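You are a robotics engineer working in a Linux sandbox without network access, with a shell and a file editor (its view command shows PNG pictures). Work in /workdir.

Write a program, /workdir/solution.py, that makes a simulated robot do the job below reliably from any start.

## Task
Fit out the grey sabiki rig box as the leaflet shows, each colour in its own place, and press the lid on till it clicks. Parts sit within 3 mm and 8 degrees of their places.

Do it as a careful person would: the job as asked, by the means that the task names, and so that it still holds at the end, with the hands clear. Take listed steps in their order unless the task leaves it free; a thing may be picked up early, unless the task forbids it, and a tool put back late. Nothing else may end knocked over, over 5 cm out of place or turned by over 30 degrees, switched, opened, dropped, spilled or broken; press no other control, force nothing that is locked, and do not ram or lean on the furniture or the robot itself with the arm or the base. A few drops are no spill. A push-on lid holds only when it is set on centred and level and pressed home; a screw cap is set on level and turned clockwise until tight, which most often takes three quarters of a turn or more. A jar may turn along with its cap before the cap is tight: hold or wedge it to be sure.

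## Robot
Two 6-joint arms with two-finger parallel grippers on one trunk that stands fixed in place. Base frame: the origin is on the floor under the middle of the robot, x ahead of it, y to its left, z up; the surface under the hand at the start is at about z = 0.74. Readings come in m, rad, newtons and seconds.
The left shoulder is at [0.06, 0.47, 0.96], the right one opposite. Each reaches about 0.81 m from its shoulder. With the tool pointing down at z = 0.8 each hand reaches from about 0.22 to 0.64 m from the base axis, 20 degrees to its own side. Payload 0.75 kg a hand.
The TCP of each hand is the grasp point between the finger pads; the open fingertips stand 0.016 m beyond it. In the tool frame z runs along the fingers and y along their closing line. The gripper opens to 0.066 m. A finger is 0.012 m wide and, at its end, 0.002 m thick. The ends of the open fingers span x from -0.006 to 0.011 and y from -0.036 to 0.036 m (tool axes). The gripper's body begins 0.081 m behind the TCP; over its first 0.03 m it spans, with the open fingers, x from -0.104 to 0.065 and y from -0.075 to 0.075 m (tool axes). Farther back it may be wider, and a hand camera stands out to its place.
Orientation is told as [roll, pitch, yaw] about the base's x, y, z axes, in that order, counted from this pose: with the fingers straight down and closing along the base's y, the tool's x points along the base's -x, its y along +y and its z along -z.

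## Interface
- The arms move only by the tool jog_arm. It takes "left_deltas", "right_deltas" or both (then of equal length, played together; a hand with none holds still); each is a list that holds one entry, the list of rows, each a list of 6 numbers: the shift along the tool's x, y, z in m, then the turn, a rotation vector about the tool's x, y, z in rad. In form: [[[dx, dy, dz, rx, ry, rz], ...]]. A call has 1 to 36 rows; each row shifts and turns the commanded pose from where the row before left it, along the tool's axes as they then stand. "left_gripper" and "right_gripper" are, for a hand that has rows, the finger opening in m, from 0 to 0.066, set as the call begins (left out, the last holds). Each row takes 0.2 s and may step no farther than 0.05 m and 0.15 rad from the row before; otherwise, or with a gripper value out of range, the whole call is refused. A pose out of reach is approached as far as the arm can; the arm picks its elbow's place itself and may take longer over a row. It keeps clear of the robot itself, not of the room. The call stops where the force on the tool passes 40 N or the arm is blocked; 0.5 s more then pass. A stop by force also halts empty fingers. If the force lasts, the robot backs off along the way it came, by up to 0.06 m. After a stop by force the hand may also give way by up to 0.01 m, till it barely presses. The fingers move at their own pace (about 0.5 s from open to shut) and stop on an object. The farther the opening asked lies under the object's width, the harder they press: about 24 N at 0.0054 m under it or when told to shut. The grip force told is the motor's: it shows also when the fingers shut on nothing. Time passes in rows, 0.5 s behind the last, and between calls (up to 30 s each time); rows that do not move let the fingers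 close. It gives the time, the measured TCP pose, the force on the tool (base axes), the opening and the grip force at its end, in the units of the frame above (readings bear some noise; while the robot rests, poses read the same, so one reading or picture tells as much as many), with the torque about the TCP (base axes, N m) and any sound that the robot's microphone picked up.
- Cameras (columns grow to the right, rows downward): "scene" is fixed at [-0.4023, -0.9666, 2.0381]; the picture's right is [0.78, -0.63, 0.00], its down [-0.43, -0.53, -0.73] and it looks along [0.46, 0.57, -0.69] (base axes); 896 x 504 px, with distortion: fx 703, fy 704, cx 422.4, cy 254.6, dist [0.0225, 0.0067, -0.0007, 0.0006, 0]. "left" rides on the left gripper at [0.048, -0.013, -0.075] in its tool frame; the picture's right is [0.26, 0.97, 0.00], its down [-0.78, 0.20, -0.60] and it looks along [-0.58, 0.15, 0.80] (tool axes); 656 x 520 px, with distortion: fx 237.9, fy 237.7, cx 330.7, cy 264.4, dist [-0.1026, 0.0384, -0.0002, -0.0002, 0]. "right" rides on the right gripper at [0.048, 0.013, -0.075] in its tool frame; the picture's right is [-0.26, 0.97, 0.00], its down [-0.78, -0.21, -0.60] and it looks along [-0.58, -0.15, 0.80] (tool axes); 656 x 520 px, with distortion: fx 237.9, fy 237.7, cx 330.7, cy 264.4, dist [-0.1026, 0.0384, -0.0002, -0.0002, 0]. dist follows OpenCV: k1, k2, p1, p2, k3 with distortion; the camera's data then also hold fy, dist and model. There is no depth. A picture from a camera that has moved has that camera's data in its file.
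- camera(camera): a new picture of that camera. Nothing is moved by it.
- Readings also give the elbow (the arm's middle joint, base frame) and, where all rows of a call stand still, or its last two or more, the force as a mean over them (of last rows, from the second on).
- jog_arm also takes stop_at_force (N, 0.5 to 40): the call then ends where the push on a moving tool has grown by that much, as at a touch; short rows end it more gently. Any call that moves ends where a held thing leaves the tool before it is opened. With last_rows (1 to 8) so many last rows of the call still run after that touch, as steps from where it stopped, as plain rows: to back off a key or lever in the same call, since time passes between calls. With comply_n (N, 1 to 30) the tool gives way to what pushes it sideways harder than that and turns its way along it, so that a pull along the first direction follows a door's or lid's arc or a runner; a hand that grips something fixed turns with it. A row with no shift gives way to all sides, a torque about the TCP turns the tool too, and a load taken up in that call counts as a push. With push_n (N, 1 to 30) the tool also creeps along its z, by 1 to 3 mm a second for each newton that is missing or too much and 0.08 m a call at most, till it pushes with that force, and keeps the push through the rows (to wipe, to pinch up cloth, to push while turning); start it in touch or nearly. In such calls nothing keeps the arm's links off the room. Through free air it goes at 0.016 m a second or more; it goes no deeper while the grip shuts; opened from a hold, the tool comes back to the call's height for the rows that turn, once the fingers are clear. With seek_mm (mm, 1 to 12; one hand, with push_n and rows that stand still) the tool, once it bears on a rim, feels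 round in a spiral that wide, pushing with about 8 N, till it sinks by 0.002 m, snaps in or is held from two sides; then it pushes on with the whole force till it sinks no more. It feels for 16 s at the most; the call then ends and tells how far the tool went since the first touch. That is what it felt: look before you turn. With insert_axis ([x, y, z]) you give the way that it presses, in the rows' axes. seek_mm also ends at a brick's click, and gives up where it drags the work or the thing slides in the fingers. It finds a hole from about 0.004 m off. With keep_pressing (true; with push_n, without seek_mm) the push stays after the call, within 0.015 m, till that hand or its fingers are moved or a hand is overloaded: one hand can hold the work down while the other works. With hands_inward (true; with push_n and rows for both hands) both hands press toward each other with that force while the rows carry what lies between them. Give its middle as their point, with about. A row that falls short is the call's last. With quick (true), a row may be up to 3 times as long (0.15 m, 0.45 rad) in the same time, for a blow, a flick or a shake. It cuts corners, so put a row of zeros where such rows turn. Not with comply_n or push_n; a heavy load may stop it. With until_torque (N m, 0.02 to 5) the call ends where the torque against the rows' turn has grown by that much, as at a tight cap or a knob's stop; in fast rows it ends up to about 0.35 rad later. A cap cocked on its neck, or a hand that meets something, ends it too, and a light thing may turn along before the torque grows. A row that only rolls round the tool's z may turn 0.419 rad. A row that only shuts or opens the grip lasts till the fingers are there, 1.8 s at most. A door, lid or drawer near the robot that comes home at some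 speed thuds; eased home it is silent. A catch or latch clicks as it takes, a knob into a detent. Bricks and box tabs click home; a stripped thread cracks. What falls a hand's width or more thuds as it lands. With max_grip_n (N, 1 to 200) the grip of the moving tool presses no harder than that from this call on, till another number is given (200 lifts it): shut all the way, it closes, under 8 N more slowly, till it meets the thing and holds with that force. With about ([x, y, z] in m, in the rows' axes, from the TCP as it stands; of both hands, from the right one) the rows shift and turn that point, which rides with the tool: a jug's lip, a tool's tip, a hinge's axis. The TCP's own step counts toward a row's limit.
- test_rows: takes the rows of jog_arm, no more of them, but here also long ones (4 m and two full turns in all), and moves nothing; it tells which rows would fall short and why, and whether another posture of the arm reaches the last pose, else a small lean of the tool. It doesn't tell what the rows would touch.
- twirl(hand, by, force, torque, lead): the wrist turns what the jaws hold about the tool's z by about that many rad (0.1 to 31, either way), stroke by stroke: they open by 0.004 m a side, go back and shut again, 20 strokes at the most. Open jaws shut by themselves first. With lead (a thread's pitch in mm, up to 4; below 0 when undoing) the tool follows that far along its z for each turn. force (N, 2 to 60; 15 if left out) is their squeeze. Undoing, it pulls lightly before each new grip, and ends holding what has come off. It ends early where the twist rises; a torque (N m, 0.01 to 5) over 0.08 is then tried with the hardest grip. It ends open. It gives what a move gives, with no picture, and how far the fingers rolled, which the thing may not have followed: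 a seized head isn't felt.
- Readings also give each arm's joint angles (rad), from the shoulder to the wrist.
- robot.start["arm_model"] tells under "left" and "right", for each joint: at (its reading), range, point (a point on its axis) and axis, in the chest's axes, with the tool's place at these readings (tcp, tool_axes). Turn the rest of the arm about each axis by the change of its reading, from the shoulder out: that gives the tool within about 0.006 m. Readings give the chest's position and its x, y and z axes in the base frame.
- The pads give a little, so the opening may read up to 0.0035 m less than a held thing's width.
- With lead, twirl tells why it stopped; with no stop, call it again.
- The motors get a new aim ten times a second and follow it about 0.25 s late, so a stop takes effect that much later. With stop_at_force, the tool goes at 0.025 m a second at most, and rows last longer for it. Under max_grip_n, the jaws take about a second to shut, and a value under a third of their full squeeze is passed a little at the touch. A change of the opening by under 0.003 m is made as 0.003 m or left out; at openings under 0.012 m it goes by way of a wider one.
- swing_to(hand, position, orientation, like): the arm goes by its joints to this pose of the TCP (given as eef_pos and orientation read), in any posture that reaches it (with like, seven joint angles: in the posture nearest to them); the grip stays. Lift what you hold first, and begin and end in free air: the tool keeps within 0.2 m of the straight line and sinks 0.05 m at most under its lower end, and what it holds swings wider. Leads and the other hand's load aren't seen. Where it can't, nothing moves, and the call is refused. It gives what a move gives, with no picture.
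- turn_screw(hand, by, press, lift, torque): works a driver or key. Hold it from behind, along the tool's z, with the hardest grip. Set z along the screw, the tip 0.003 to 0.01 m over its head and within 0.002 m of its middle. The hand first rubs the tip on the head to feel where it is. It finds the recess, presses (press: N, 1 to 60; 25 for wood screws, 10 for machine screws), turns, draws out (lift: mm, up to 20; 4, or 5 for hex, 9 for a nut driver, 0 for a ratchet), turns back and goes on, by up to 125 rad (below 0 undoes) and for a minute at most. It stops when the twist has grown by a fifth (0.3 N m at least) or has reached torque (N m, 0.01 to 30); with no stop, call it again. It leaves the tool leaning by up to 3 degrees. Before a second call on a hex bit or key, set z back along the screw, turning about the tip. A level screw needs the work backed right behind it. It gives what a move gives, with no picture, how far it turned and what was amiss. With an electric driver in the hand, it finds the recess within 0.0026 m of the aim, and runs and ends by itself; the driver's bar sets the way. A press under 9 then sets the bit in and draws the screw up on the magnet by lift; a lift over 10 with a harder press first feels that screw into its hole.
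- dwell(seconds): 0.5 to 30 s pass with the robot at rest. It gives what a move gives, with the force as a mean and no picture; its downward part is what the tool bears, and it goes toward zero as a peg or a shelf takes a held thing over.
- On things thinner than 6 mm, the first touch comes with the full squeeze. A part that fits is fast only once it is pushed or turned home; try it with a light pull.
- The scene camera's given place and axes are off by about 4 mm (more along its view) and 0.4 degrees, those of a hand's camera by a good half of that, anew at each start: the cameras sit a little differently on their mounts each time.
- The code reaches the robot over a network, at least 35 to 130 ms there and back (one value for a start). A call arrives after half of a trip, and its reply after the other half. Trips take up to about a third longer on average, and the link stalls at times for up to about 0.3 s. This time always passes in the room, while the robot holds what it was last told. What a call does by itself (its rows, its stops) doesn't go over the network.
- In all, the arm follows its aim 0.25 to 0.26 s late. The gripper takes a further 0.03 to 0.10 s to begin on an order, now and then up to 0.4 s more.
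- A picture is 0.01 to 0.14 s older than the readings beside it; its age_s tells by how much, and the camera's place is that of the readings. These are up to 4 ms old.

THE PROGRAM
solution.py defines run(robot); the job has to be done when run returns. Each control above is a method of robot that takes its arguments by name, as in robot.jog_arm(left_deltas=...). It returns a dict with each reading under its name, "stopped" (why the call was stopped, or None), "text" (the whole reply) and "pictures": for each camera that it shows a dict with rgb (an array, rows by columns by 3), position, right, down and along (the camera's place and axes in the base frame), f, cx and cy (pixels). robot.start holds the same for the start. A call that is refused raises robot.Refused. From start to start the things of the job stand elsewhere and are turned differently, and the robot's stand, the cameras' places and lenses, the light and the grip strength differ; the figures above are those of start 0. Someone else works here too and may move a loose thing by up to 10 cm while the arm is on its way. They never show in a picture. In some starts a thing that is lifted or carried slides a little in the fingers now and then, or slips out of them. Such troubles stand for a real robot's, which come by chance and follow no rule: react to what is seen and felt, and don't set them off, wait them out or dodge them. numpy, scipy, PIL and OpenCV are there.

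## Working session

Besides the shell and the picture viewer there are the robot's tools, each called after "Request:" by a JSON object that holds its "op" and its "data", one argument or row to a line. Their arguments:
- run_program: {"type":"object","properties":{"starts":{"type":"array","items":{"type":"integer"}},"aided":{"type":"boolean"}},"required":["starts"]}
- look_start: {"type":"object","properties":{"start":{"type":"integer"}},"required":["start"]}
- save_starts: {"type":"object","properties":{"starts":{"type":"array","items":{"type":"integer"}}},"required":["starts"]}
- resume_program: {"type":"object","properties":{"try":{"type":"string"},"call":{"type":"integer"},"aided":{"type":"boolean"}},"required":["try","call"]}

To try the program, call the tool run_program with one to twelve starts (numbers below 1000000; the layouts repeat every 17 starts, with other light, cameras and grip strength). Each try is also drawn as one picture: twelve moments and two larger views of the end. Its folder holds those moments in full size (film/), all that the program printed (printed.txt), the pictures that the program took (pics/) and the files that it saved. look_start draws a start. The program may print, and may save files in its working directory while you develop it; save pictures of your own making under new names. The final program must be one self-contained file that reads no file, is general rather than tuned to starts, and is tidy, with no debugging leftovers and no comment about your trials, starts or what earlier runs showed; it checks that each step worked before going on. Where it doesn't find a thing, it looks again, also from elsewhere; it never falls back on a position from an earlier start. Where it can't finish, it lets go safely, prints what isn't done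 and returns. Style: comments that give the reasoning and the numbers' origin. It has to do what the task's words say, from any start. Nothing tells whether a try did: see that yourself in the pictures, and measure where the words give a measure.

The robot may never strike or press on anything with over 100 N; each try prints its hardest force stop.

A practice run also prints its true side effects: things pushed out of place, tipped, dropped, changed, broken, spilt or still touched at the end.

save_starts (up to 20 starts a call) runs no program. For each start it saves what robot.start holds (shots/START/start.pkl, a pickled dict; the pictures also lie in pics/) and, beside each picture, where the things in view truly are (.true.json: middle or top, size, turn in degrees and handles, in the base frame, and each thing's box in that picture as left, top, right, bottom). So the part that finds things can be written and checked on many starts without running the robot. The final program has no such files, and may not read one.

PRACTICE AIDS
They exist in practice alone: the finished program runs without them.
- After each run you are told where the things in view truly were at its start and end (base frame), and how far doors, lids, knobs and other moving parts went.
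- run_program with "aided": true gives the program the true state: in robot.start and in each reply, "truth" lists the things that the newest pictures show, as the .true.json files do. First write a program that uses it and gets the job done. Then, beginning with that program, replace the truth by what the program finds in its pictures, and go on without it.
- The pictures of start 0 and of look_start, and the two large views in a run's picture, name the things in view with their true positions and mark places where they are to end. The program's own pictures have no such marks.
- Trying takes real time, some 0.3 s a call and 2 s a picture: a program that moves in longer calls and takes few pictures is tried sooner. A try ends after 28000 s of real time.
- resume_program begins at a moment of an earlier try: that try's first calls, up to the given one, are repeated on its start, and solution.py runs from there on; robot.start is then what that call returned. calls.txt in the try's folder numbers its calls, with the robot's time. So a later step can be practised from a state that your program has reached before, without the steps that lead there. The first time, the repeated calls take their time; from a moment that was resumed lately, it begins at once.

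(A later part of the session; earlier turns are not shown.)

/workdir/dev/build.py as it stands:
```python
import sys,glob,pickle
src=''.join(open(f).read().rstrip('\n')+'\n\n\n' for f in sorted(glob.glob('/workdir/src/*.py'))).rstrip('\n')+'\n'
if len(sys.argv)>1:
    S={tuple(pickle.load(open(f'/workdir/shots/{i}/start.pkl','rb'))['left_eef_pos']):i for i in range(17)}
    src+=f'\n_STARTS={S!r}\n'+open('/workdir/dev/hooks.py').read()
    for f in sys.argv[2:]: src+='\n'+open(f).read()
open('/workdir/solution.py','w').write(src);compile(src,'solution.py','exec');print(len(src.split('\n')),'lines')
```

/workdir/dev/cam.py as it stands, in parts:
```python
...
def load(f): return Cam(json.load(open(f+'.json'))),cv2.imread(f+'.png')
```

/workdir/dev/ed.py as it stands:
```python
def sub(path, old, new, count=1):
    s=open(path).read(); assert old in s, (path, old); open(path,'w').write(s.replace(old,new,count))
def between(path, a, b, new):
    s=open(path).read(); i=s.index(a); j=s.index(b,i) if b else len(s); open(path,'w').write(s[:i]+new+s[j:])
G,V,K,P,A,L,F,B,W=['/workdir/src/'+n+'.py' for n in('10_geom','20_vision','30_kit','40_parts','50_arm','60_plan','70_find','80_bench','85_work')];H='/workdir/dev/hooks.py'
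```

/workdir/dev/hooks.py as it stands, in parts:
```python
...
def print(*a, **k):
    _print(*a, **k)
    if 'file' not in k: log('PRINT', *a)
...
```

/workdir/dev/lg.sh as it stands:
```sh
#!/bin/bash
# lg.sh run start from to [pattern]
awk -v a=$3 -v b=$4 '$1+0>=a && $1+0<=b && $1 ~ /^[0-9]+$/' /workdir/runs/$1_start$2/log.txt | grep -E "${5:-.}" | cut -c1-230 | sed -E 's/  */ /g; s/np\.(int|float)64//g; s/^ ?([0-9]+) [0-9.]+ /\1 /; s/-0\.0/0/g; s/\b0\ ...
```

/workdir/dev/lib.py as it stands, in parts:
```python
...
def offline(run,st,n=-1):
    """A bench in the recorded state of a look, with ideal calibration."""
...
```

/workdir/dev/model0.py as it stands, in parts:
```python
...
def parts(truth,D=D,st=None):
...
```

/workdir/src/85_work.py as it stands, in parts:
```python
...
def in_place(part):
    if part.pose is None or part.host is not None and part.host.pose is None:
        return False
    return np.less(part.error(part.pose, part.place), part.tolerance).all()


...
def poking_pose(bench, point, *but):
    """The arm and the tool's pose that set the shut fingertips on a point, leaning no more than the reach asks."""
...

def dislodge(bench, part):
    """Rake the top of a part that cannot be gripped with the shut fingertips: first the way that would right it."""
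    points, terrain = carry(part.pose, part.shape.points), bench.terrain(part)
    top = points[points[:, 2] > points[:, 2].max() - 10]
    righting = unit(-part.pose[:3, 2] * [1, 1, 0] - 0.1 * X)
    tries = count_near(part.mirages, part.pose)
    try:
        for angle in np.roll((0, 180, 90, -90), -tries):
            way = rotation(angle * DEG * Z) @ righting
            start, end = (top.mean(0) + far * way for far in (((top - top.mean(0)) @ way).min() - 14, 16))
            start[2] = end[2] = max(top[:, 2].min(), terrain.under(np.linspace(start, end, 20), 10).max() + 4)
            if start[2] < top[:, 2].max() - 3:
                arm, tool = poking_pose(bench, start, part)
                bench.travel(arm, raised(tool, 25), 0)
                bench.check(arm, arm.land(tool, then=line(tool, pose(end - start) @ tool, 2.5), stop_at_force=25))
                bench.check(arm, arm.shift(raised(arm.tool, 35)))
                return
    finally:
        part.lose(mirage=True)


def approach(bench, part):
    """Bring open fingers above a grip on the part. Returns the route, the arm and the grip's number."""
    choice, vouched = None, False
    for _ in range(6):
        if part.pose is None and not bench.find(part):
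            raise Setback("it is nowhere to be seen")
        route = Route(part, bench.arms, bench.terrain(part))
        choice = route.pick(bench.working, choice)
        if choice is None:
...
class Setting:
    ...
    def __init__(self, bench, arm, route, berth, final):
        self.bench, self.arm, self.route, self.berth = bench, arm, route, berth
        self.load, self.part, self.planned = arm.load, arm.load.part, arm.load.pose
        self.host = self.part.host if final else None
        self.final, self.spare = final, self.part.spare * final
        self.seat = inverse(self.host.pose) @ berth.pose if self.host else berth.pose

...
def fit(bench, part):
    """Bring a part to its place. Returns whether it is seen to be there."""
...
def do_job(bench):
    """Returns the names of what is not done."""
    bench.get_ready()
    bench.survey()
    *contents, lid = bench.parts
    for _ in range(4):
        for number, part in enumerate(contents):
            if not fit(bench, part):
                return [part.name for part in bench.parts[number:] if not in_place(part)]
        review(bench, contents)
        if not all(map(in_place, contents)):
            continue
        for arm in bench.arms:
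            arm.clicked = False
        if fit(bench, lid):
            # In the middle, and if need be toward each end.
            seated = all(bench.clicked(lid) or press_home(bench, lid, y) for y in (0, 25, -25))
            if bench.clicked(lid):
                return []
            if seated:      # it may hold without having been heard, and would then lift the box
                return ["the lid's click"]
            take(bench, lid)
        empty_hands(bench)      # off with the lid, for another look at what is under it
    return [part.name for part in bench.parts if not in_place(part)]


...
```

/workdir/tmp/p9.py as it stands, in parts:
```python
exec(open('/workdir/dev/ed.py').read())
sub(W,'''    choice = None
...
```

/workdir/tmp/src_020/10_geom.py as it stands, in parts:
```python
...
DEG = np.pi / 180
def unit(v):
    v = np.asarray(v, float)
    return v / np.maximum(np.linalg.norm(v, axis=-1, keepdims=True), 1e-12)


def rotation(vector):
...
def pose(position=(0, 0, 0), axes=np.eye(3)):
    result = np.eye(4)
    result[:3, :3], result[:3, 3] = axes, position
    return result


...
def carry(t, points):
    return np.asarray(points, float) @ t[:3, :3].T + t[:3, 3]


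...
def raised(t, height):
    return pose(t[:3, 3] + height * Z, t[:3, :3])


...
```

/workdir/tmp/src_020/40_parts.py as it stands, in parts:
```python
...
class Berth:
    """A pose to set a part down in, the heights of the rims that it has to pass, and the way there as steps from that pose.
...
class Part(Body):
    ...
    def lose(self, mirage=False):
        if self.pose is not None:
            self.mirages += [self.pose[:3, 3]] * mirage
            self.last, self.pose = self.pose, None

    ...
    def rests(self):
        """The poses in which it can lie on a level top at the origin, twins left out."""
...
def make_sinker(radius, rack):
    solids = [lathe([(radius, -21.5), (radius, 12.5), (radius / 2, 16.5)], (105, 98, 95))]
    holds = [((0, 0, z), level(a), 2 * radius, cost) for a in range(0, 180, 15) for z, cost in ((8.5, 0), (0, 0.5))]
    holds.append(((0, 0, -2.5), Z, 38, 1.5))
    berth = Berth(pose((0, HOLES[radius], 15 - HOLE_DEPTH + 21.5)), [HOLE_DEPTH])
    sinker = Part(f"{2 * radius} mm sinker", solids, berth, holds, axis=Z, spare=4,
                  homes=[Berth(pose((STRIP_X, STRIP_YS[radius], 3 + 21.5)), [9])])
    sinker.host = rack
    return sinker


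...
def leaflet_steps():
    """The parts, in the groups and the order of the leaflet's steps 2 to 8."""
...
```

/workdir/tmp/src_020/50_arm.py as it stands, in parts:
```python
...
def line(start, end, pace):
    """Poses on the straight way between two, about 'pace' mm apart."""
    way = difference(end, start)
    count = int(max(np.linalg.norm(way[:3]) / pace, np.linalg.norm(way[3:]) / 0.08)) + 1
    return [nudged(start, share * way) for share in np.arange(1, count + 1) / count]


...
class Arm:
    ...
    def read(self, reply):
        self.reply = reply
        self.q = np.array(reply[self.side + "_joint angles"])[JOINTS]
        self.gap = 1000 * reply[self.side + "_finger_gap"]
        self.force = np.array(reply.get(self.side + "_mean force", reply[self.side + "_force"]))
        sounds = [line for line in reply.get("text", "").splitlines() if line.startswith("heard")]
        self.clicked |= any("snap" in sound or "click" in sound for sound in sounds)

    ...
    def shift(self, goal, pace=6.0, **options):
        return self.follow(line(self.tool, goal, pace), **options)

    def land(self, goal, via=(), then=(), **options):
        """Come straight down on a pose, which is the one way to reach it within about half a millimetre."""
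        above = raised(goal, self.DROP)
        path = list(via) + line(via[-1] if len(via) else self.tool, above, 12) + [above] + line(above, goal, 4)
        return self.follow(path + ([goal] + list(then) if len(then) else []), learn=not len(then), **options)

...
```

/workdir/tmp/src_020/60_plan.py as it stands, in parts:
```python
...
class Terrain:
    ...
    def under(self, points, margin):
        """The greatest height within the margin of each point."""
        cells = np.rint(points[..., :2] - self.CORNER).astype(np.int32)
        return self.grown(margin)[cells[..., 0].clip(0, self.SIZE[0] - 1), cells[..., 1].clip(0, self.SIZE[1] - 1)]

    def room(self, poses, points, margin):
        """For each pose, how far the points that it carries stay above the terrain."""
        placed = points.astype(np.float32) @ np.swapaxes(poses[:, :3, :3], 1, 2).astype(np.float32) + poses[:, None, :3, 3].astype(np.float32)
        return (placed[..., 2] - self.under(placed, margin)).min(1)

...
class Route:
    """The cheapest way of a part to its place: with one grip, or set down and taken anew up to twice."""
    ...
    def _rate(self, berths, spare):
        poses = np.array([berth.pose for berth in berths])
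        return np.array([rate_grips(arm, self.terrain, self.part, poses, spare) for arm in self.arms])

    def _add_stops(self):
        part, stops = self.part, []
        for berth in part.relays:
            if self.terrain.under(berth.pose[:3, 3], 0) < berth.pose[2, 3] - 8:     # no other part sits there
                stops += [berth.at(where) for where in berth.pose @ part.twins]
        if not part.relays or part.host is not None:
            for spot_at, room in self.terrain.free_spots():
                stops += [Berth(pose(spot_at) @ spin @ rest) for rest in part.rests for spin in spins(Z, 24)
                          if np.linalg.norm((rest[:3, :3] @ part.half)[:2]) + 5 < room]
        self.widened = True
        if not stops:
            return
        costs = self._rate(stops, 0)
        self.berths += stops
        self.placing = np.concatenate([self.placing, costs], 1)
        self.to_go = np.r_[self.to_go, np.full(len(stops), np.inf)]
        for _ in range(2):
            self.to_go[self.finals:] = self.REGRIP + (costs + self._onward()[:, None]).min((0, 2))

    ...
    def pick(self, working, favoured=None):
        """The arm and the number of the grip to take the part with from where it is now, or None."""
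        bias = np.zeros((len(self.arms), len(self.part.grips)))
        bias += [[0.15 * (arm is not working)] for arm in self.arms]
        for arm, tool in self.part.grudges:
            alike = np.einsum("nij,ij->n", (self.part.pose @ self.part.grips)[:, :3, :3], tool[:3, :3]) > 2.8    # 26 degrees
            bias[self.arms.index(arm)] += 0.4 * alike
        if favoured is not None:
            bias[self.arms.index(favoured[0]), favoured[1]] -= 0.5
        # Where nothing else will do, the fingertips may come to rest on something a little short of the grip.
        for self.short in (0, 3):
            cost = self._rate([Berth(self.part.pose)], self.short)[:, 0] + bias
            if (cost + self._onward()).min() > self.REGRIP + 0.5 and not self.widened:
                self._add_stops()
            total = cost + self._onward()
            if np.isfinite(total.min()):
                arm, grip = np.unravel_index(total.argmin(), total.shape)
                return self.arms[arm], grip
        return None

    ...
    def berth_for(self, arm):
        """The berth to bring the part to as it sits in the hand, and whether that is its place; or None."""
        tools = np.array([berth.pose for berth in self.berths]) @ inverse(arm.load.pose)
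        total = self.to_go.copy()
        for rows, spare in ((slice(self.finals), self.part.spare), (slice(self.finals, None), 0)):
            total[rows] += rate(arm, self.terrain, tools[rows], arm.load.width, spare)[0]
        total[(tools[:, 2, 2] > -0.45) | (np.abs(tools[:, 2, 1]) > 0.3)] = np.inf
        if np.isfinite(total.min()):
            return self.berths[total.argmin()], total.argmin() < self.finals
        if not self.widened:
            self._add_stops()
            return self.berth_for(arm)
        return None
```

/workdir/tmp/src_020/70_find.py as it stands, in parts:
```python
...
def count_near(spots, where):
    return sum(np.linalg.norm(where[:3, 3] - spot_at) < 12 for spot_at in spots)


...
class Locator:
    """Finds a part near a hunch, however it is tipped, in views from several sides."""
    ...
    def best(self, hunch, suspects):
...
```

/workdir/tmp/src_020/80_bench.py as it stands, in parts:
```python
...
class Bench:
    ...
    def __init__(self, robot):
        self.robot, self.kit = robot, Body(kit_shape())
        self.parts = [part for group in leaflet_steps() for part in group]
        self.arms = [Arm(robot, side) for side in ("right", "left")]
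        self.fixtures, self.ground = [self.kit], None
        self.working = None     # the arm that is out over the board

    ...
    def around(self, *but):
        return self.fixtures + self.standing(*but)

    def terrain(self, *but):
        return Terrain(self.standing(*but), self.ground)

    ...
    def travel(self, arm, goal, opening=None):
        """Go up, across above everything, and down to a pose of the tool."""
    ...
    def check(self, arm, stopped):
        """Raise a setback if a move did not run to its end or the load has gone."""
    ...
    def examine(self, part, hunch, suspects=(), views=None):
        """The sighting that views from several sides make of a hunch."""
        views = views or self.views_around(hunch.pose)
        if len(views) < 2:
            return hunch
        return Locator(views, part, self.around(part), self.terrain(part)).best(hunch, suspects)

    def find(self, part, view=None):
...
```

View /workdir/tmp/a.png

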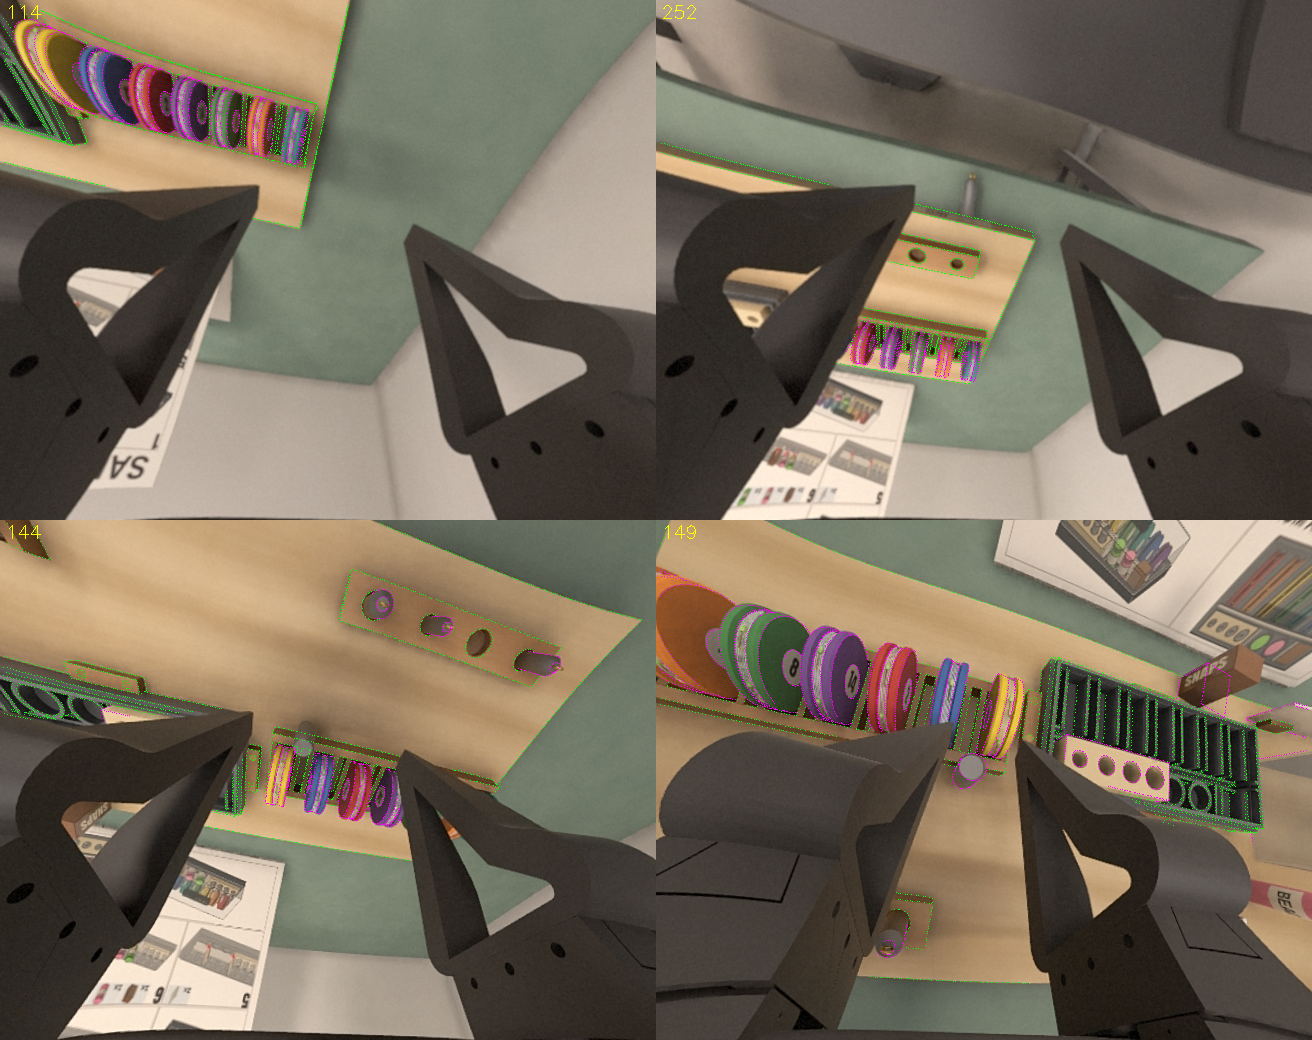

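```bash
cd /workdir && for f in runs/01[5-9]*/log.txt runs/02*/log.txt; do awk -v f=${f:5:13} '/ pick /{p=($0 ~ /38\.0/)} p&&/fingers [lr] 0 /{print f,$0; p=0}' $f; done | cut -c1-110; grep -l "examine.*\[1[23][0-9]\.[0-9] *[0-9]*\.[0-9] *-1[0-9]" runs/0[12]*/log.txt | head; python3 dev/show.py 021 7 110,116 1 2>&1 | tail -1; ./dev/lg.sh 021 7 108 117 "travel|search"
```

```text
runs/021_start7/log.txt
109 travel l [16. 140. 132.] z [0.26 0. -0.97] q [0.7 0.59 1.29 -0.21 1.08 0.77]
111 travel l [19. 70. 124.] z [0.64 0. -0.77] q [0.9 0.65 1.36 -0.78 0.83 1.35]
113 travel l [-16. 393. 220.] z [0. 0. -1.] q [0.17 0.21 1.58 02 1.38 0.17]
114 search 16 mm sinker 1.03 [132.4 11.1 -10. ] z[06 -1. -0. ] x[1. 06 0. ] (0.3, 0.1)
115 travel l [12. 25. 128.] z [0.57 0. -0.82] q [0.94 0.77 1.08 -0.6 1. 1.2 ]
117 travel l [12. 25. 128.] z [0.57 0. -0.82] q [0.94 0.78 1.09 -0.61 1. 1.2 ]
```

```bash
cd /workdir && for f in runs/01[5-9]*/log.txt runs/02*/log.txt; do awk -v f=${f:5:13} '/ pick /{p=($0 ~ /38\.0/)} p&&/fingers +[lr] +0 /{print f,$0; p=0}' $f; done | cut -c1-110; grep -c "38\.0, " runs/0[12]*/log.txt | grep -v ":0"; grep -h "fingers" runs/021_start12/log.txt | head -3; python3 - <<'E'
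import json,glob
for f in glob.glob('/workdir/shots/0/pics/*scene*.true.json')+glob.glob('/workdir/shots/0/*.true.json'):
    for t in json.load(open(f)):
        if 'sinker' in t['name']: print({k:v for k,v in t.items() if k!='box'})
    break
E
```

```text
runs/021_start12/log.txt:2
   3   17.4     fingers r 20.0 -> 20.2 N 0.0 {}
   5   19.0     fingers r 66.0 -> 65.9 N 0.0 {}
   7   20.6     fingers l 20.0 -> 19.9 N 0.1 {}Traceback (most recent call last):
  File "<stdin>", line 4, in <module>
TypeError: string indices must be integers, not 'str'
```

```bash
cd /workdir && cat tmp/t14.py | head -50; cat src/30_kit.py
```

```text
exec(open('/workdir/dev/lib.py').read())
def frame(p,z,y):
    z=unit(z);y=unit(np.array(y)-z*(z@np.array(y)));return pose(p,np.c_[np.cross(y,z),y,z])
def chain(b,part):
    for k in range(4):
        t=time.time();r=Route(part,b.arms,b.terrain(part));c=r.pick(None)
        if c is None: print('   no pick');return
        arm,g=c;tool=part.pose@part.grips[g];arm.load=Load(part,inverse(part.grips[g]),part.widths[g],10)
        be=r.berth_for(arm);T=be[0].pose@part.grips[g];arm.load=None
        print('  ',arm.side,'w',part.widths[g],r.short,'tool z',tool[:3,2].round(2),'->',T[:3,2].round(2),'at',be[0].pose[:3,3].round(),'up',be[0].pose[2,:3].round(1),be[1],'%.1fs'%(time.time()-t))
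        part.pose=be[0].pose
        if be[1]: return
for st,n,name,T in((7,37,'sinker rack',frame((-29.7,57.4,21),(-.25,0,.97),(0,1,0))),(12,37,'sinker rack',frame((-28.2,57.2,27.2),(.8,.04,.6),(-.09,1,0))),
  (6,115,'14 mm sinker',frame((-159,51,7),(.13,-.99,0),(0,0,1))),(15,104,'12 mm sinker',frame((-112,160,6),(-.92,-.38,0),(0,0,1))),(15,104,'10 mm sinker',frame((-112,160,5),(-.92,-.38,0),(0,0,1))),(15,104,'10 mm sinker',frame((-100,100,5),(1,0,0),(0,0,1))),(15,104,'10 mm sinker',frame((-60,80,5),(0,1,0),(0,0,1))),
  (15,104,'12 mm sinker',frame((20,60,10),(1,0,0),(0,0,1))),(15,104,'12 mm sinker',frame((20,60,26),(0,1,0),(0,0,1))),(15,104,'12 mm sinker',frame((20,60,25.5),(0,0,1),(0,1,0))),
  (1,274,'snap carton',frame((-31.8,-96.7,34.3),(-.52,-.59,.62),np.cross((-.52,-.59,.62),(.85,-.25,.46))))):
    b=offline('019',st,n);p=[q for q in b.parts if q.name==name][0];p.pose=T;print(st,name,T[:3,3],T[:3,2]);chain(b,p)
# ------------------------------------------------------------------ the kit
# Kit axes: the origin lies on the board under the middle of the box, y runs along the box
# to the robot's left, z is up. Sizes were measured in close pictures of the kit; colours
# are those of a level face in plain light, and only their ratios count.

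BACKGROUND, TABLE, BOARD = (150, 140, 130), (122, 137, 112), (218, 172, 118)
GREY, WOOD, BRASS, WHITE = (98, 96, 93), (165, 114, 70), (215, 175, 95), (240, 235, 225)

TABLE_Z, FLOOR_Z, SHOULDER_Z, LIP_Z = -18, 4, 18, 24
BAY_X, DIVIDER_X, WINDER_X = -31.5, -11, 19.5       # the three rows of the box, front to back
SLOT_YS = range(90, -91, -30)
GROOVE_YS, RING_YS = (6, -71), (-16, -49)

# Where the board's holders keep the parts that are not loose.
STAND_X, STAND_YS = -15, range(151, 356, 34)
STRIP_X, STRIP_YS = -155, {8: 270, 7: 190, 6: 310, 5: 230}      # by the sinker's radius
CLIP_X, CLIP_YS = -140, (-20, -65)
RAIL_X, RAIL_Y = 80, -250


def kit_shape():
    """The table, the board with its holders, and the empty box."""
    solids = [block((-245, 500), (-900, 700), (-40, TABLE_Z), TABLE, drawn=False),
              block((-194.6, 104.4), (-379.3, 379.3), (TABLE_Z, 0), BOARD),
              block((-47, 47), (-108, 108), (0, FLOOR_Z), (62, 60, 58), drawn=False),
              block((STAND_X - 25, STAND_X + 25), (151, 355), (0, 0.1), (55, 42, 28), drawn=False),
              block((STRIP_X - 14.2, STRIP_X + 14.2), (170, 330), (0, 12), WOOD, shade=0.55)]
    solids += [spot(r + 1.3, (STRIP_X, y), 12, (50, 35, 25)) for r, y in STRIP_YS.items()]
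    for y in RING_YS:
        solids += [lathe([(14.2, FLOOR_Z), (14.2, 14.5)], GREY, (BAY_X, y), shade=0.25),
                   spot(11.9, (BAY_X, y), 14.5, (45, 45, 44))]

    def add(colour, xs, ys, zs):
        solids.append(block(xs, ys, zs, colour, shade=0.35 if colour == GREY else 0.5))

    for s in (-1, 1):
        def band(middle, near, far):
            return middle + s * near, middle + s * far

        for x, y, zs in ((53.5, 114.5, (0, SHOULDER_Z)), (50, 111, (SHOULDER_Z, LIP_Z))):
            add(GREY, band(0, 47, x), (-y, y), zs)
            add(GREY, (-x, x), band(0, 108, y), zs)
        add(GREY, (-47, -16), band(0, 105, 108), (FLOOR_Z, 16))
        add(GREY, band(DIVIDER_X, 2.9, 4.9), (-108, 108), (FLOOR_Z, 10))
        for y in SLOT_YS:
            add(GREY, (-6, 47), band(y, 8.9, 11), (FLOOR_Z, 20))
        for y in GROOVE_YS:
            add(GREY, (-47, -16), band(y, 2.9, 4.9), (FLOOR_Z, 16))
        add(WOOD, band(0, 54.4, 65.9), (-25, 25), (0, 9))
        add(WOOD, (-25, 25), band(0, 115.5, 127), (0, 9))
        for e in (-1, 1):
            add(GREY, band(DIVIDER_X, 2.9, 4.9), (e * 104, e * 108), (FLOOR_Z, LIP_Z))
            solids += [spot(3, (s * 60.1, e * 16), 9, BRASS), spot(3, (e * 16, s * 121.2), 9, BRASS)]
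            add(WOOD, band(RAIL_X, 2.2, 8), (RAIL_Y + e * 65, RAIL_Y + e * 95), (0, 12))
        add(WOOD, band(STAND_X, 25.4, 33.1), (137.2, 369.4), (0, 13.8))
        for y in STAND_YS:
            add(WOOD, (STAND_X - 25.4, STAND_X + 25.4), band(y, 9.4, 13.2), (0, 14))
        for y in CLIP_YS:
            add(WOOD, (CLIP_X - 17, CLIP_X + 17), band(y, 1.8, 8), (0, 12))
    return Shape(solids)
```

```bash
cd /workdir && cat > tmp/p10.py <<'E'
exec(open('/workdir/dev/ed.py').read())
sub(P,"holds.append(((0, 0, -2.5), Z, 38, 1.5))","holds.append(((0, 0, 0), Z, 43, 1.5))       # end to end, with its eye")
sub(B,'''        if len(views) < 2:
            return hunch
        return Locator(views, part, self.around(part), self.terrain(part)).best(hunch, suspects)
''','''        return Locator(views, part, self.around(part), self.terrain(part)).best(hunch, suspects) if views else hunch
''')
E
python3 tmp/p10.py; python3 dev/build.py dev >/dev/null; cat > tmp/t21.py <<'E'
exec(open('/workdir/dev/lib.py').read())
import sys
rng=np.random.default_rng(1)
b=offline('019',15,104)
def mc(name,xs,ys,n,extra=None):
    p=[q for q in b.parts if q.name==name][0];keep=p.pose;bad=[];t=time.time();k=0
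    ter=b.terrain(p)
    while k<n:
        rest=p.rests[rng.integers(1,len(p.rests))]
        T=pose((rng.uniform(*xs),rng.uniform(*ys),0),rotation(Z*rng.uniform(0,7)))@rest
        if ter.room(T[None],p.shape.points,0)[0]<-0.5: continue
        k+=1;p.pose=T;r=Route(p,b.arms,ter);c=r.pick(None)
        if c is None:
            direct=np.isfinite(r._rate([Berth(T)],3)).sum()
            bad.append((T[:2,3].round().tolist(),T[:2,2].round(1).tolist(),int(direct)))
    p.pose=keep;print(name,len(bad),'of',n,'%.1fs'%((time.time()-t)/n),bad,flush=True)
for name in ('10 mm sinker','16 mm sinker'): mc(name,(-190,-45),(30,330),40)
E
time python3 tmp/t21.py
```

```text
10 mm sinker 28 of 40 1.9s [([-145.0, 157.0], [-0.0, -0.0], 506), ([-85.0, 192.0], [0.9, 0.4], 78), ([-100.0, 263.0], [-0.9, 0.4], 59), ([-184.0, 189.0], [-0.0, 0.0], 524), ([-181.0, 222.0], [-0.0, -0.0], 465), ([-116.0, 256.0], [0.0, -0.0], 462), ([-91.0, 266.0], [0.0, -0.0], 484), ([-74.0, 87.0], [0.0, -0.0], 430), ([-150.0, 32.0], [-0.0, 0.0], 655), ([-97.0, 272.0], [0.0, -0.0], 490), ([-120.0, 298.0], [0.0, 0.0], 479), ([-181.0, 278.0], [0.0, -0.0], 316), ([-136.0, 125.0], [-0.0, -0.0], 541), ([-133.0, 32.0], [0.0, 0.0], 586), ([-85.0, 226.0], [0.0, 0.0], 488), ([-79.0, 239.0], [0.0, -0.0], 471), ([-105.0, 282.0], [-0.0, -0.0], 503), ([-137.0, 165.0], [0.5, 0.8], 8), ([-75.0, 258.0], [-0.0, 0.0], 464), ([-57.0, 237.0], [-0.0, 0.0], 182), ([-119.0, 94.0], [0.0, -0.0], 541), ([-117.0, 266.0], [0.9, 0.5], 46), ([-114.0, 75.0], [0.0, -0.0], 528), ([-132.0, 119.0], [-0.0, -0.0], 547), ([-84.0, 86.0], [0.0, 0.0], 464), ([-99.0, 238.0], [-0.0, 0.0], 489), ([-145.0, 149.0], [0.0, -0.0], 529), ([-97.0, 144.0], [0.5, 0.9], 81)]
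16 mm sinker 0 of 40 1.2s []
real	2m8.616s
user	1m51.619s
sys	0m16.934s
```

```bash
cd /workdir && cat > tmp/p11.py <<'E'
exec(open('/workdir/dev/ed.py').read())
sub(L,'''        costs = self._rate(stops, 0)
        self.berths += stops
        self.placing = np.concatenate([self.placing, costs], 1)
        self.to_go = np.r_[self.to_go, np.full(len(stops), np.inf)]
''','''        costs = self._rate(stops, self.short)
        self.berths[self.finals:] = stops
        self.placing = np.concatenate([self.placing[:, :self.finals], costs], 1)
        self.to_go = np.r_[self.to_go[:self.finals], np.full(len(stops), np.inf)]
''')
sub(L,'''> self.REGRIP + 0.5 and not self.widened:
''','''> self.REGRIP + 0.5:
''')
sub(L,"(slice(self.finals, None), 0))","(slice(self.finals, None), self.short))")
sub(W,"self.final, self.spare = final, self.part.spare * final","self.final, self.spare = final, self.part.spare if final else route.short")
E
python3 tmp/p11.py; python3 dev/build.py dev >/dev/null; cat >> tmp/t21.py <<'E'
mc('12 mm sinker',(-190,-45),(30,330),20)
mc('snap carton',(-190,100),(-300,100),30)
mc('green bead tube',(-190,100),(-300,100),30)
E
sed -i "s/('10 mm sinker','16 mm sinker')/('10 mm sinker',)/" tmp/t21.py; time python3 tmp/t21.py
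```

```text
10 mm sinker 0 of 40 3.4s []
12 mm sinker 0 of 20 3.2s []
snap carton 1 of 30 0.6s [([100.0, -110.0], [0.9, 0.5], 0)]
green bead tube 2 of 30 1.6s [([-91.0, -256.0], [0.0, 1.0], 0), ([48.0, -223.0], [0.1, -1.0], 0)]
real	4m28.515s
user	3m36.244s
sys	0m52.008s
```

```bash
cd /workdir && cat > tmp/p12.py <<'E'
exec(open('/workdir/dev/ed.py').read())
between(W,'def dislodge','def approach','''def dislodge(bench, part):
    """Rake the top of a part that cannot be gripped with the shut fingertips, another way each time."""
    points, terrain = carry(part.pose, part.shape.points), bench.terrain(part)
    top = points[points[:, 2] > points[:, 2].max() - 10]
    righting = unit(-part.pose[:3, 2] * [1, 1, 0] - 0.1 * X)
    ways = [rotation(angle * DEG * Z) @ righting for angle in (0, 180, 90, -90, 45, -45, 135, -135)]
    # First come the ways in which it neither meets something nor falls off an edge, and the one that would right it.
    ways.sort(key=lambda way: abs(terrain.room(pose(25 * way)[None], points, 1)[0]) > 3)
    try:
        for way in np.roll(ways, -count_near(part.mirages, part.pose), 0):
            start, end = (top.mean(0) + far * way for far in (((top - top.mean(0)) @ way).min() - 14, 16))
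            start[2] = end[2] = max(top[:, 2].min(), terrain.under(np.linspace(start, end, 20), 10).max() + 4)
            if start[2] < top[:, 2].max() - 3:
                arm, tool = poking_pose(bench, start, part)
                bench.travel(arm, raised(tool, 25), 0)
                bench.check(arm, arm.land(tool, then=line(tool, pose(end - start) @ tool, 2.5), stop_at_force=25))
                bench.check(arm, arm.shift(raised(arm.tool, 35)))
                return
    finally:
        part.lose(mirage=True)


''')
sub(W,'''        for number, part in enumerate(contents):
            if not fit(bench, part):
                return [part.name for part in bench.parts[number:] if not in_place(part)]
''','''        for group in bench.steps[:-1]:
            # Within a step the order is free, and a part that is hemmed in may have room once the others are in.
            failed = [part for part in group if not fit(bench, part)]
            if not all(fit(bench, part) for part in failed):
                return [part.name for part in bench.parts if not in_place(part)]
''')
sub(B,'''        self.parts = [part for group in leaflet_steps() for part in group]
''','''        self.steps = leaflet_steps()
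        self.parts = [part for group in self.steps for part in group]
''')
E
python3 tmp/p12.py; python3 dev/build.py dev; python3 dev/fake.py 7 | tail -3; grep -c Traceback tmp/fake/log.txt; cat src/50_arm.py
```

```text
2473 lines
Not done: the lid's click
0
# ------------------------------------------------------------------ the arms

JOINTS = [0, 1, 3, 4, 5, 6]         # the third of the seven readings belongs to no joint


class Setback(Exception):
    """Something did not go as planned."""


def about(axis, angles):
    """Rotation matrices about a coordinate axis (0, 1, 2) for an array of angles."""
    i, j = (axis + 1) % 3, (axis + 2) % 3
    result = np.zeros(np.shape(angles) + (3, 3))
    result[..., axis, axis] = 1
    result[..., i, i] = result[..., j, j] = np.cos(angles)
    result[..., j, i], result[..., i, j] = np.sin(angles), -np.sin(angles)
    return result


class Linkage:
    """The arm as its readings take it to be: waist, shoulder, elbow and a three-axis wrist."""

    def __init__(self, start, side):
        model = start["arm_model"][side]
        shoulder, elbow, wrist, tcp = 1000 * np.array([model["point"][i] for i in (1, 3, 5)] + [model["tcp"]])
        self.shoulder = shoulder + 1000 * np.array(start["chest position"])
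        self.upper, self.fore, self.hand = np.linalg.norm([elbow - shoulder, wrist - elbow, tcp - wrist], axis=1)
        self.sense = np.sign(model["axis"][0][2])       # the left arm's rolling joints count the other way
        outward = about(2, self.sense * model["at"][0])[:, 0]
        self.crank = np.arctan2((elbow - shoulder) @ outward, (elbow - shoulder)[2]) - model["at"][1]
        self.limits = np.array(model["range"])[JOINTS].T

    def forward(self, q):
        q = np.moveaxis(q, -1, 0)
        waist = about(2, self.sense * q[0])
        forearm = waist @ about(1, q[1] + q[2])
        axes = forearm @ about(2, self.sense * q[3]) @ about(1, q[4]) @ about(2, self.sense * q[5])
        result = np.tile(np.eye(4), q.shape[1:] + (1, 1))
        result[..., :3, :3] = axes
        result[..., :3, 3] = (self.shoulder + self.upper * (waist @ about(1, q[1] + self.crank))[..., 2]
                              + self.fore * forearm[..., 2] + self.hand * axes[..., 2])
        return result

    def reach(self, q):
        """How far out from the shoulder the wrist is."""
        return self.upper * np.sin(q[1] + self.crank) + self.fore * np.sin(q[1] + q[2])

    def stand_in(self, q):
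        """The turns of the joints, the shoulder's being 1, that move a thing in the fingers the least."""
        slopes = np.array([difference(self.forward(q + 1e-5 * e), self.forward(q)) for e in np.eye(6)]).T
        slopes[3:] *= 50        # mm from the pads to a part's far end
        return np.insert(np.linalg.lstsq(np.delete(slopes, 1, 1), -slopes[:, 1], rcond=None)[0], 1, 1)

    def joints(self, tools):
        """Joint angles with the elbow up; for a pose out of reach, those with the elbow nearly straight."""
        x, y, z = np.moveaxis(tools[..., :3, 3] - self.hand * tools[..., :3, 2] - self.shoulder, -1, 0)
        bend = np.arccos(((x * x + y * y + z * z - self.upper ** 2 - self.fore ** 2)
                          / (2 * self.upper * self.fore)).clip(-1, 0.985))
        waist = np.arctan2(y, x)
        lift = np.arctan2(np.hypot(x, y), z) - np.arctan2(self.fore * np.sin(bend), self.upper + self.fore * np.cos(bend))
        m = np.swapaxes(about(2, waist) @ about(1, lift + bend), -1, -2) @ tools[..., :3, :3]
        return np.stack([self.sense * waist, lift - self.crank, bend + self.crank,
                         self.sense * np.arctan2(m[..., 1, 2], m[..., 0, 2]), np.arccos(m[..., 2, 2].clip(-1, 1)),
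                         self.sense * np.arctan2(m[..., 2, 1], -m[..., 2, 0])], -1)


class Calibration:
    """Where the hand truly is in kit axes for given joint readings, learnt from the pictures.

    A Kalman filter holds 18 errors: of the arm's footing, of each joint's zero and of the hand on the wrist.
    """

    ENCODER = 0.45e-3       # rad; the joints read in steps of 1.5 mrad
    DRIFT = 0.25e-3         # rad per picture, for what the 18 errors do not explain

    def __init__(self, links, kit_in_base, q):
        self.links = links
        self.footing = inverse(kit_in_base) @ pose(links.shoulder)
        self.errors, self.cov = np.zeros(18), np.zeros((18, 18))
        # The hand is degrees off in its bearing but only millimetres in its place, so at a usual
        # posture the errors cancel, except for the 12 mm to which the scene camera finds the kit.
        cancel = np.eye(18)
        cancel[:3, 3:] = -self._linear(q)[0][:3, 3:]
        root = cancel * np.r_[[12.0] * 3, [0.015] * 3, [0.04] * 6, [3.0] * 3, [0.01] * 3]
        self.cov = self.doubt = root @ root.T
        self.learnt = False

    def _ends(self, errors):
        return nudged(self.footing, errors[:6]) @ pose(-self.links.shoulder), nudged(np.eye(4), errors[12:])

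    def tool(self, q, errors=None):
        errors = self.errors if errors is None else errors
        foot, tip = self._ends(errors)
        return foot @ self.links.forward(q + errors[6:12]) @ tip

    def joints(self, tools):
        foot, tip = self._ends(self.errors)
        return self.links.joints(inverse(foot) @ tools @ inverse(tip)) - self.errors[6:12]

    def _linear(self, q):
        """The tool's derivatives by the errors, and the covariance of its pose."""
        now = self.tool(q)
        slopes = np.array([difference(self.tool(q, self.errors + 1e-5 * e), now) for e in np.eye(18)]).T / 1e-5
        by_joints = slopes[:, 6:12]
        return slopes, slopes @ self.cov @ slopes.T + self.ENCODER ** 2 * by_joints @ by_joints.T + spread(0.15, 0.03)

    def spread(self, q):
        return self._linear(q)[1]

    def learn(self, q, match):
        """Take over a match that was made with spread(q) as its prior."""
        slopes, prior = self._linear(q)
        gain = self.cov @ slopes.T @ np.linalg.inv(prior)
        aim = nudged(self.tool(q), slopes @ gain @ difference(match.pose, self.tool(q)))
        self.errors = self.errors + gain @ difference(match.pose, self.tool(q))
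        self.errors = self.errors + gain @ difference(aim, self.tool(q))        # what the linear step left over
        self.cov = self.cov - gain @ (prior - match.cov) @ gain.T
        self.cov[6:12, 6:12] += self.DRIFT ** 2 * np.eye(6)
        self.learnt = True

    def loosen(self, share):
        self.cov = self.cov + share ** 2 * self.doubt


def finger_shape(side):
    """A finger in tool axes with its tip on y = 0, from its outline in the hand's camera.

    Only its outer part is plain enough to be matched; the rest just hides what lies behind it.
    """
    def ring(z, x0, x1, y0, y1):
        return [(x0, side * y0, z), (x1, side * y0, z), (x1, side * y1, z), (x0, side * y1, z)]

    waist = ring(-18, -13.3, 15.6, 3.2, 15.6)
    return Shape([Solid([ring(15.7, -1.2, 8.8, 0, 1.1), waist], (0, 0, 0)),
                  Solid([waist, ring(-52, -26, 23, 6.5, 31)], (0, 0, 0), drawn=False),
                  Solid([ring(-38, -20, 19, 5.5, 26), ring(-50, -26, 28, 6, 33), ring(-85, -26, 28, 6, 33)],
                        (0, 0, 0), drawn=False)])


FINGERS = {side: finger_shape(side) for side in (-1, 1)}
TIPS = np.array([(3.8, -8, 15.7), (3.8, 8, 15.7)])      # tool axes: two points between the fingertips
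WIDE_OPEN = 66.0
TOOL_DOWN = np.diag([-1.0, 1.0, -1.0])


def eased(count):
    """Shares of a way that start and end gently."""
    share = np.arange(1, count + 1) / count
    return (share + share ** 2 * (3 - 2 * share)) / 2


def line(start, end, pace):
    """Poses on the straight way between two, about 'pace' mm apart."""
    way = difference(end, start)
    count = int(max(np.linalg.norm(way[:3]) / pace, np.linalg.norm(way[3:]) / 0.08)) + 1
    return [nudged(start, share * way) for share in np.arange(1, count + 1) / count]


class Load:
    """A part in the fingers, with its width between the pads and what the opening reads on it."""

    def __init__(self, part, where, width, gap):
        self.part, self.width, self.gap = part, width, gap
        self.gripped = where    # tool axes: where it was gripped,
        self.seat = where       # where it was last seen to slide to,
        self.pose = where       # and where the newest picture shows it


class Arm:
    """One arm, moved in kit axes in spite of its soft, sticky joints.

    A joint rests anywhere within its play of its command plus a sag, and trails by that play when it moves.
    So commands lead by the play. The figures are from step tests; the sag is learnt further at each landing.
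    """

    PLAY = 1e-3 * np.array([2.2, 0, 6.5, 3.5, 3.5, 3])
    SAG = 1e-3 * np.array([0, 4.5, 10, 0, -1.5, -1.5])
    BY_REACH = 1e-3 * np.array([0, 0.035, 0, 0, 0, 0])      # per mm: the shoulder bears more, the farther out
    STIFFNESS = np.array([400, 400, 300, 70, 70, 70])       # N m per rad
    ROLLING = np.array([True, False, False, True, False, True])
    DROP = 10           # mm of descent, after which every joint that takes part has used up its play

    def __init__(self, robot, side):
        self.robot, self.side = robot, side
        self.links, self.calibration = Linkage(robot.start, side), None
        # Parked, the hand hangs over its own end of the board, out of the other's way.
        self.parked = self.links.joints(pose((300, 330 if side == "left" else -330, 1000), TOOL_DOWN))
        self.sag, self.lesson = self.SAG.copy(), None
        self.way = np.zeros(6)      # which way each joint was last driven
        self.clicked = False        # whether a click was heard since this was last reset
        self.read(robot.start)
        self.aim, self.aim_known = self.links.forward(self.q), False        # the commanded pose, in the base frame
        told = pose(1000 * np.array(robot.start[side + "_eef_pos"]),
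                    Rotation.from_euler("xyz", robot.start[side + "_orientation"]).as_matrix() @ TOOL_DOWN)
        self.mount = inverse(told) @ View(robot.start["pictures"][side]).told
        self.load = None

    def read(self, reply):
        self.reply = reply
        self.q = np.array(reply[self.side + "_joint angles"])[JOINTS]
        self.gap = 1000 * reply[self.side + "_finger_gap"]
        self.force = np.array(reply.get(self.side + "_mean force", reply[self.side + "_force"]))
        sounds = [line for line in reply.get("text", "").splitlines() if line.startswith("heard")]
        self.clicked |= any("snap" in sound or "click" in sound for sound in sounds)

    @property
    def tool(self):
        return self.calibration.tool(self.q)

    def fingers(self, tool):
        return [Body(shape, tool @ pose(side * self.gap / 2 * Y)) for side, shape in FINGERS.items()]

    def carried(self, tool):
        """The fingers and what they hold."""
        return self.fingers(tool) + ([Body(self.load.part.shape, tool @ self.load.pose)] if self.load else [])

    def load_points(self):
        return carry(self.load.pose, self.load.part.shape.points[::4]) if self.load else np.zeros((0, 3))

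    def swing(self, q):
        """Go to a posture by an absolute command, after which the commanded pose is known for sure."""
        aim = self.links.forward(q)
        angles = Rotation.from_matrix(aim[:3, :3] @ TOOL_DOWN).as_euler("xyz")
        self.read(self.robot.swing_to(hand=self.side, position=(aim[:3, 3] / 1000).tolist(),
                                      orientation=angles.tolist(), like=np.insert(q, 2, 0).tolist()))
        self.aim, self.aim_known, self.lesson, self.way = aim, True, None, np.zeros(6)

    def lose_aim(self):
        """After a stop or a push the robot goes on from about where the tool is."""
        self.aim, self.aim_known, self.lesson, self.way = self.links.forward(self.q), False, None, np.zeros(6)

    def send(self, aims, opening=None, **options):
        """Command these poses one after the other. Returns why the arm stopped short, or None."""
        rows = []
        for aim in aims:
            way = difference(aim, self.aim)
            for left in range(int(max(np.linalg.norm(way[:3]) / 49, np.linalg.norm(way[3:]) / 0.147)) + 1, 0, -1):
                shift, twist = difference(aim, self.aim).reshape(2, 3) @ self.aim[:3, :3] / left
                rows.append(np.r_[shift / 1000, twist].round(4))        # the robot takes four decimals
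                self.aim = self.aim @ pose(1000 * rows[-1][:3], rotation(rows[-1][3:]))
        if opening is not None:
            options[self.side + "_gripper"] = float(np.clip(opening, 0, WIDE_OPEN)) / 1000
        for first in range(0, len(rows), 36):
            self.read(self.robot.jog_arm(**{self.side + "_deltas": [np.array(rows[first:first + 36]).tolist()]}, **options))
            stopped = self.reply["stopped"] or "out of reach" in self.reply["text"] and "the pose is out of reach"
            if stopped:
                self.lose_aim()
                return stopped
        return None

    def _band(self, q):
        """The joints' sag and play in a posture."""
        more = self.BY_REACH * self.links.reach(q)
        return self.sag + more, self.PLAY + more

    def _learn_sag(self):
        """Learn from the last landing. This waits till the next move, as a picture may tell the joints more finely."""
        if self.lesson is not None:
            sag, play = self._band(self.q)
            lag = self.q - self.links.joints(self.aim) - sag
            news = np.where(self.lesson != 0, lag + self.lesson * play, lag - lag.clip(-play, play))
            if np.abs(news).max() < 0.025:      # more than that comes from touching something
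                self.sag = (self.sag + 0.4 * news).clip(self.SAG - 0.02, self.SAG + 0.02)
            self.lesson = None

    def follow(self, tools, learn=False, sinking=False, **options):
        """Go through these tool poses, one a row. Returns why the arm stopped short, or None.

        Turning the shoulder back jerks the hand up by some 5 mm. So in sinking, the other joints stand in for it.
        """
        self._learn_sag()
        now = turned_at = self.q
        # A rolling joint is best commanded to the middle of its play, where the scatter does not move it.
        command = np.where(self.ROLLING, now - self.sag, self.links.joints(self.aim))
        aims, way = [], np.where(self.ROLLING, 0, self.way)
        for goal in self.calibration.joints(np.array(tools)):
            if sinking and way[1] >= 0 and goal[1] < now[1]:
                goal = goal + (now[1] - goal[1]) * self.links.stand_in(now)
            sag, play = self._band(goal)
            onward = (goal - now) * way > 0
            moving = onward | (np.abs(goal - now) > 0.3 * play)     # turning round for less would only add error
            turned_at = np.where(moving & ~onward, now, turned_at)
            way, now = np.where(moving, np.sign(goal - now), way), np.where(moving, goal, now)
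            command = np.where(moving, goal - sag + play * way, command)
            aims.append(self.links.forward(command))
        self.way = way
        stopped = self.send(aims + aims[-1:], **options)
        if learn and not stopped:
            self.lesson = way * (np.abs(now - turned_at) > 2e-3)
        return stopped

    def shift(self, goal, pace=6.0, **options):
        return self.follow(line(self.tool, goal, pace), **options)

    def land(self, goal, via=(), then=(), **options):
        """Come straight down on a pose, which is the one way to reach it within about half a millimetre."""
        above = raised(goal, self.DROP)
        path = list(via) + line(via[-1] if len(via) else self.tool, above, 12) + [above] + line(above, goal, 4)
        return self.follow(path + ([goal] + list(then) if len(then) else []), learn=not len(then), **options)

    def miss(self, goal, points):
        """How far the points (tool axes) lie from where the goal has them: sideways at most, and their mean height."""
        off = carry(self.tool, points) - carry(goal, points)
        return np.linalg.norm(off[:, :2], axis=1).max(), off[:, 2].mean()

    def set_fingers(self, opening, **options):
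        self._learn_sag()
        self.send([self.aim] * 2, opening, **options)

    def bear_down(self, force):
        """Bring the force on the tool toward this many N, straight up.

        A command that just lies deeper would also push sideways, since the arm is stiffest along its length.
        So each joint is led by the torque that is still missing there.
        """
        tip = self.links.forward(self.q) @ pose(TIPS.mean(0))
        levers = [(self.links.forward(self.q + 1e-4 * e) @ pose(TIPS.mean(0)) - tip)[:3, 3] / 0.1 for e in np.eye(6)]
        lead = np.array(levers) @ (self.force - force * Z) / self.STIFFNESS
        command = self.links.joints(self.aim)
        return self.send([self.links.forward(command + share * lead) for share in (0.5, 1, 1, 1)])
```

```bash
cd /workdir && rm -rf tmp/src_022 && cp -r src tmp/src_022 && python3 dev/build.py dev
```

```text
2473 lines
```

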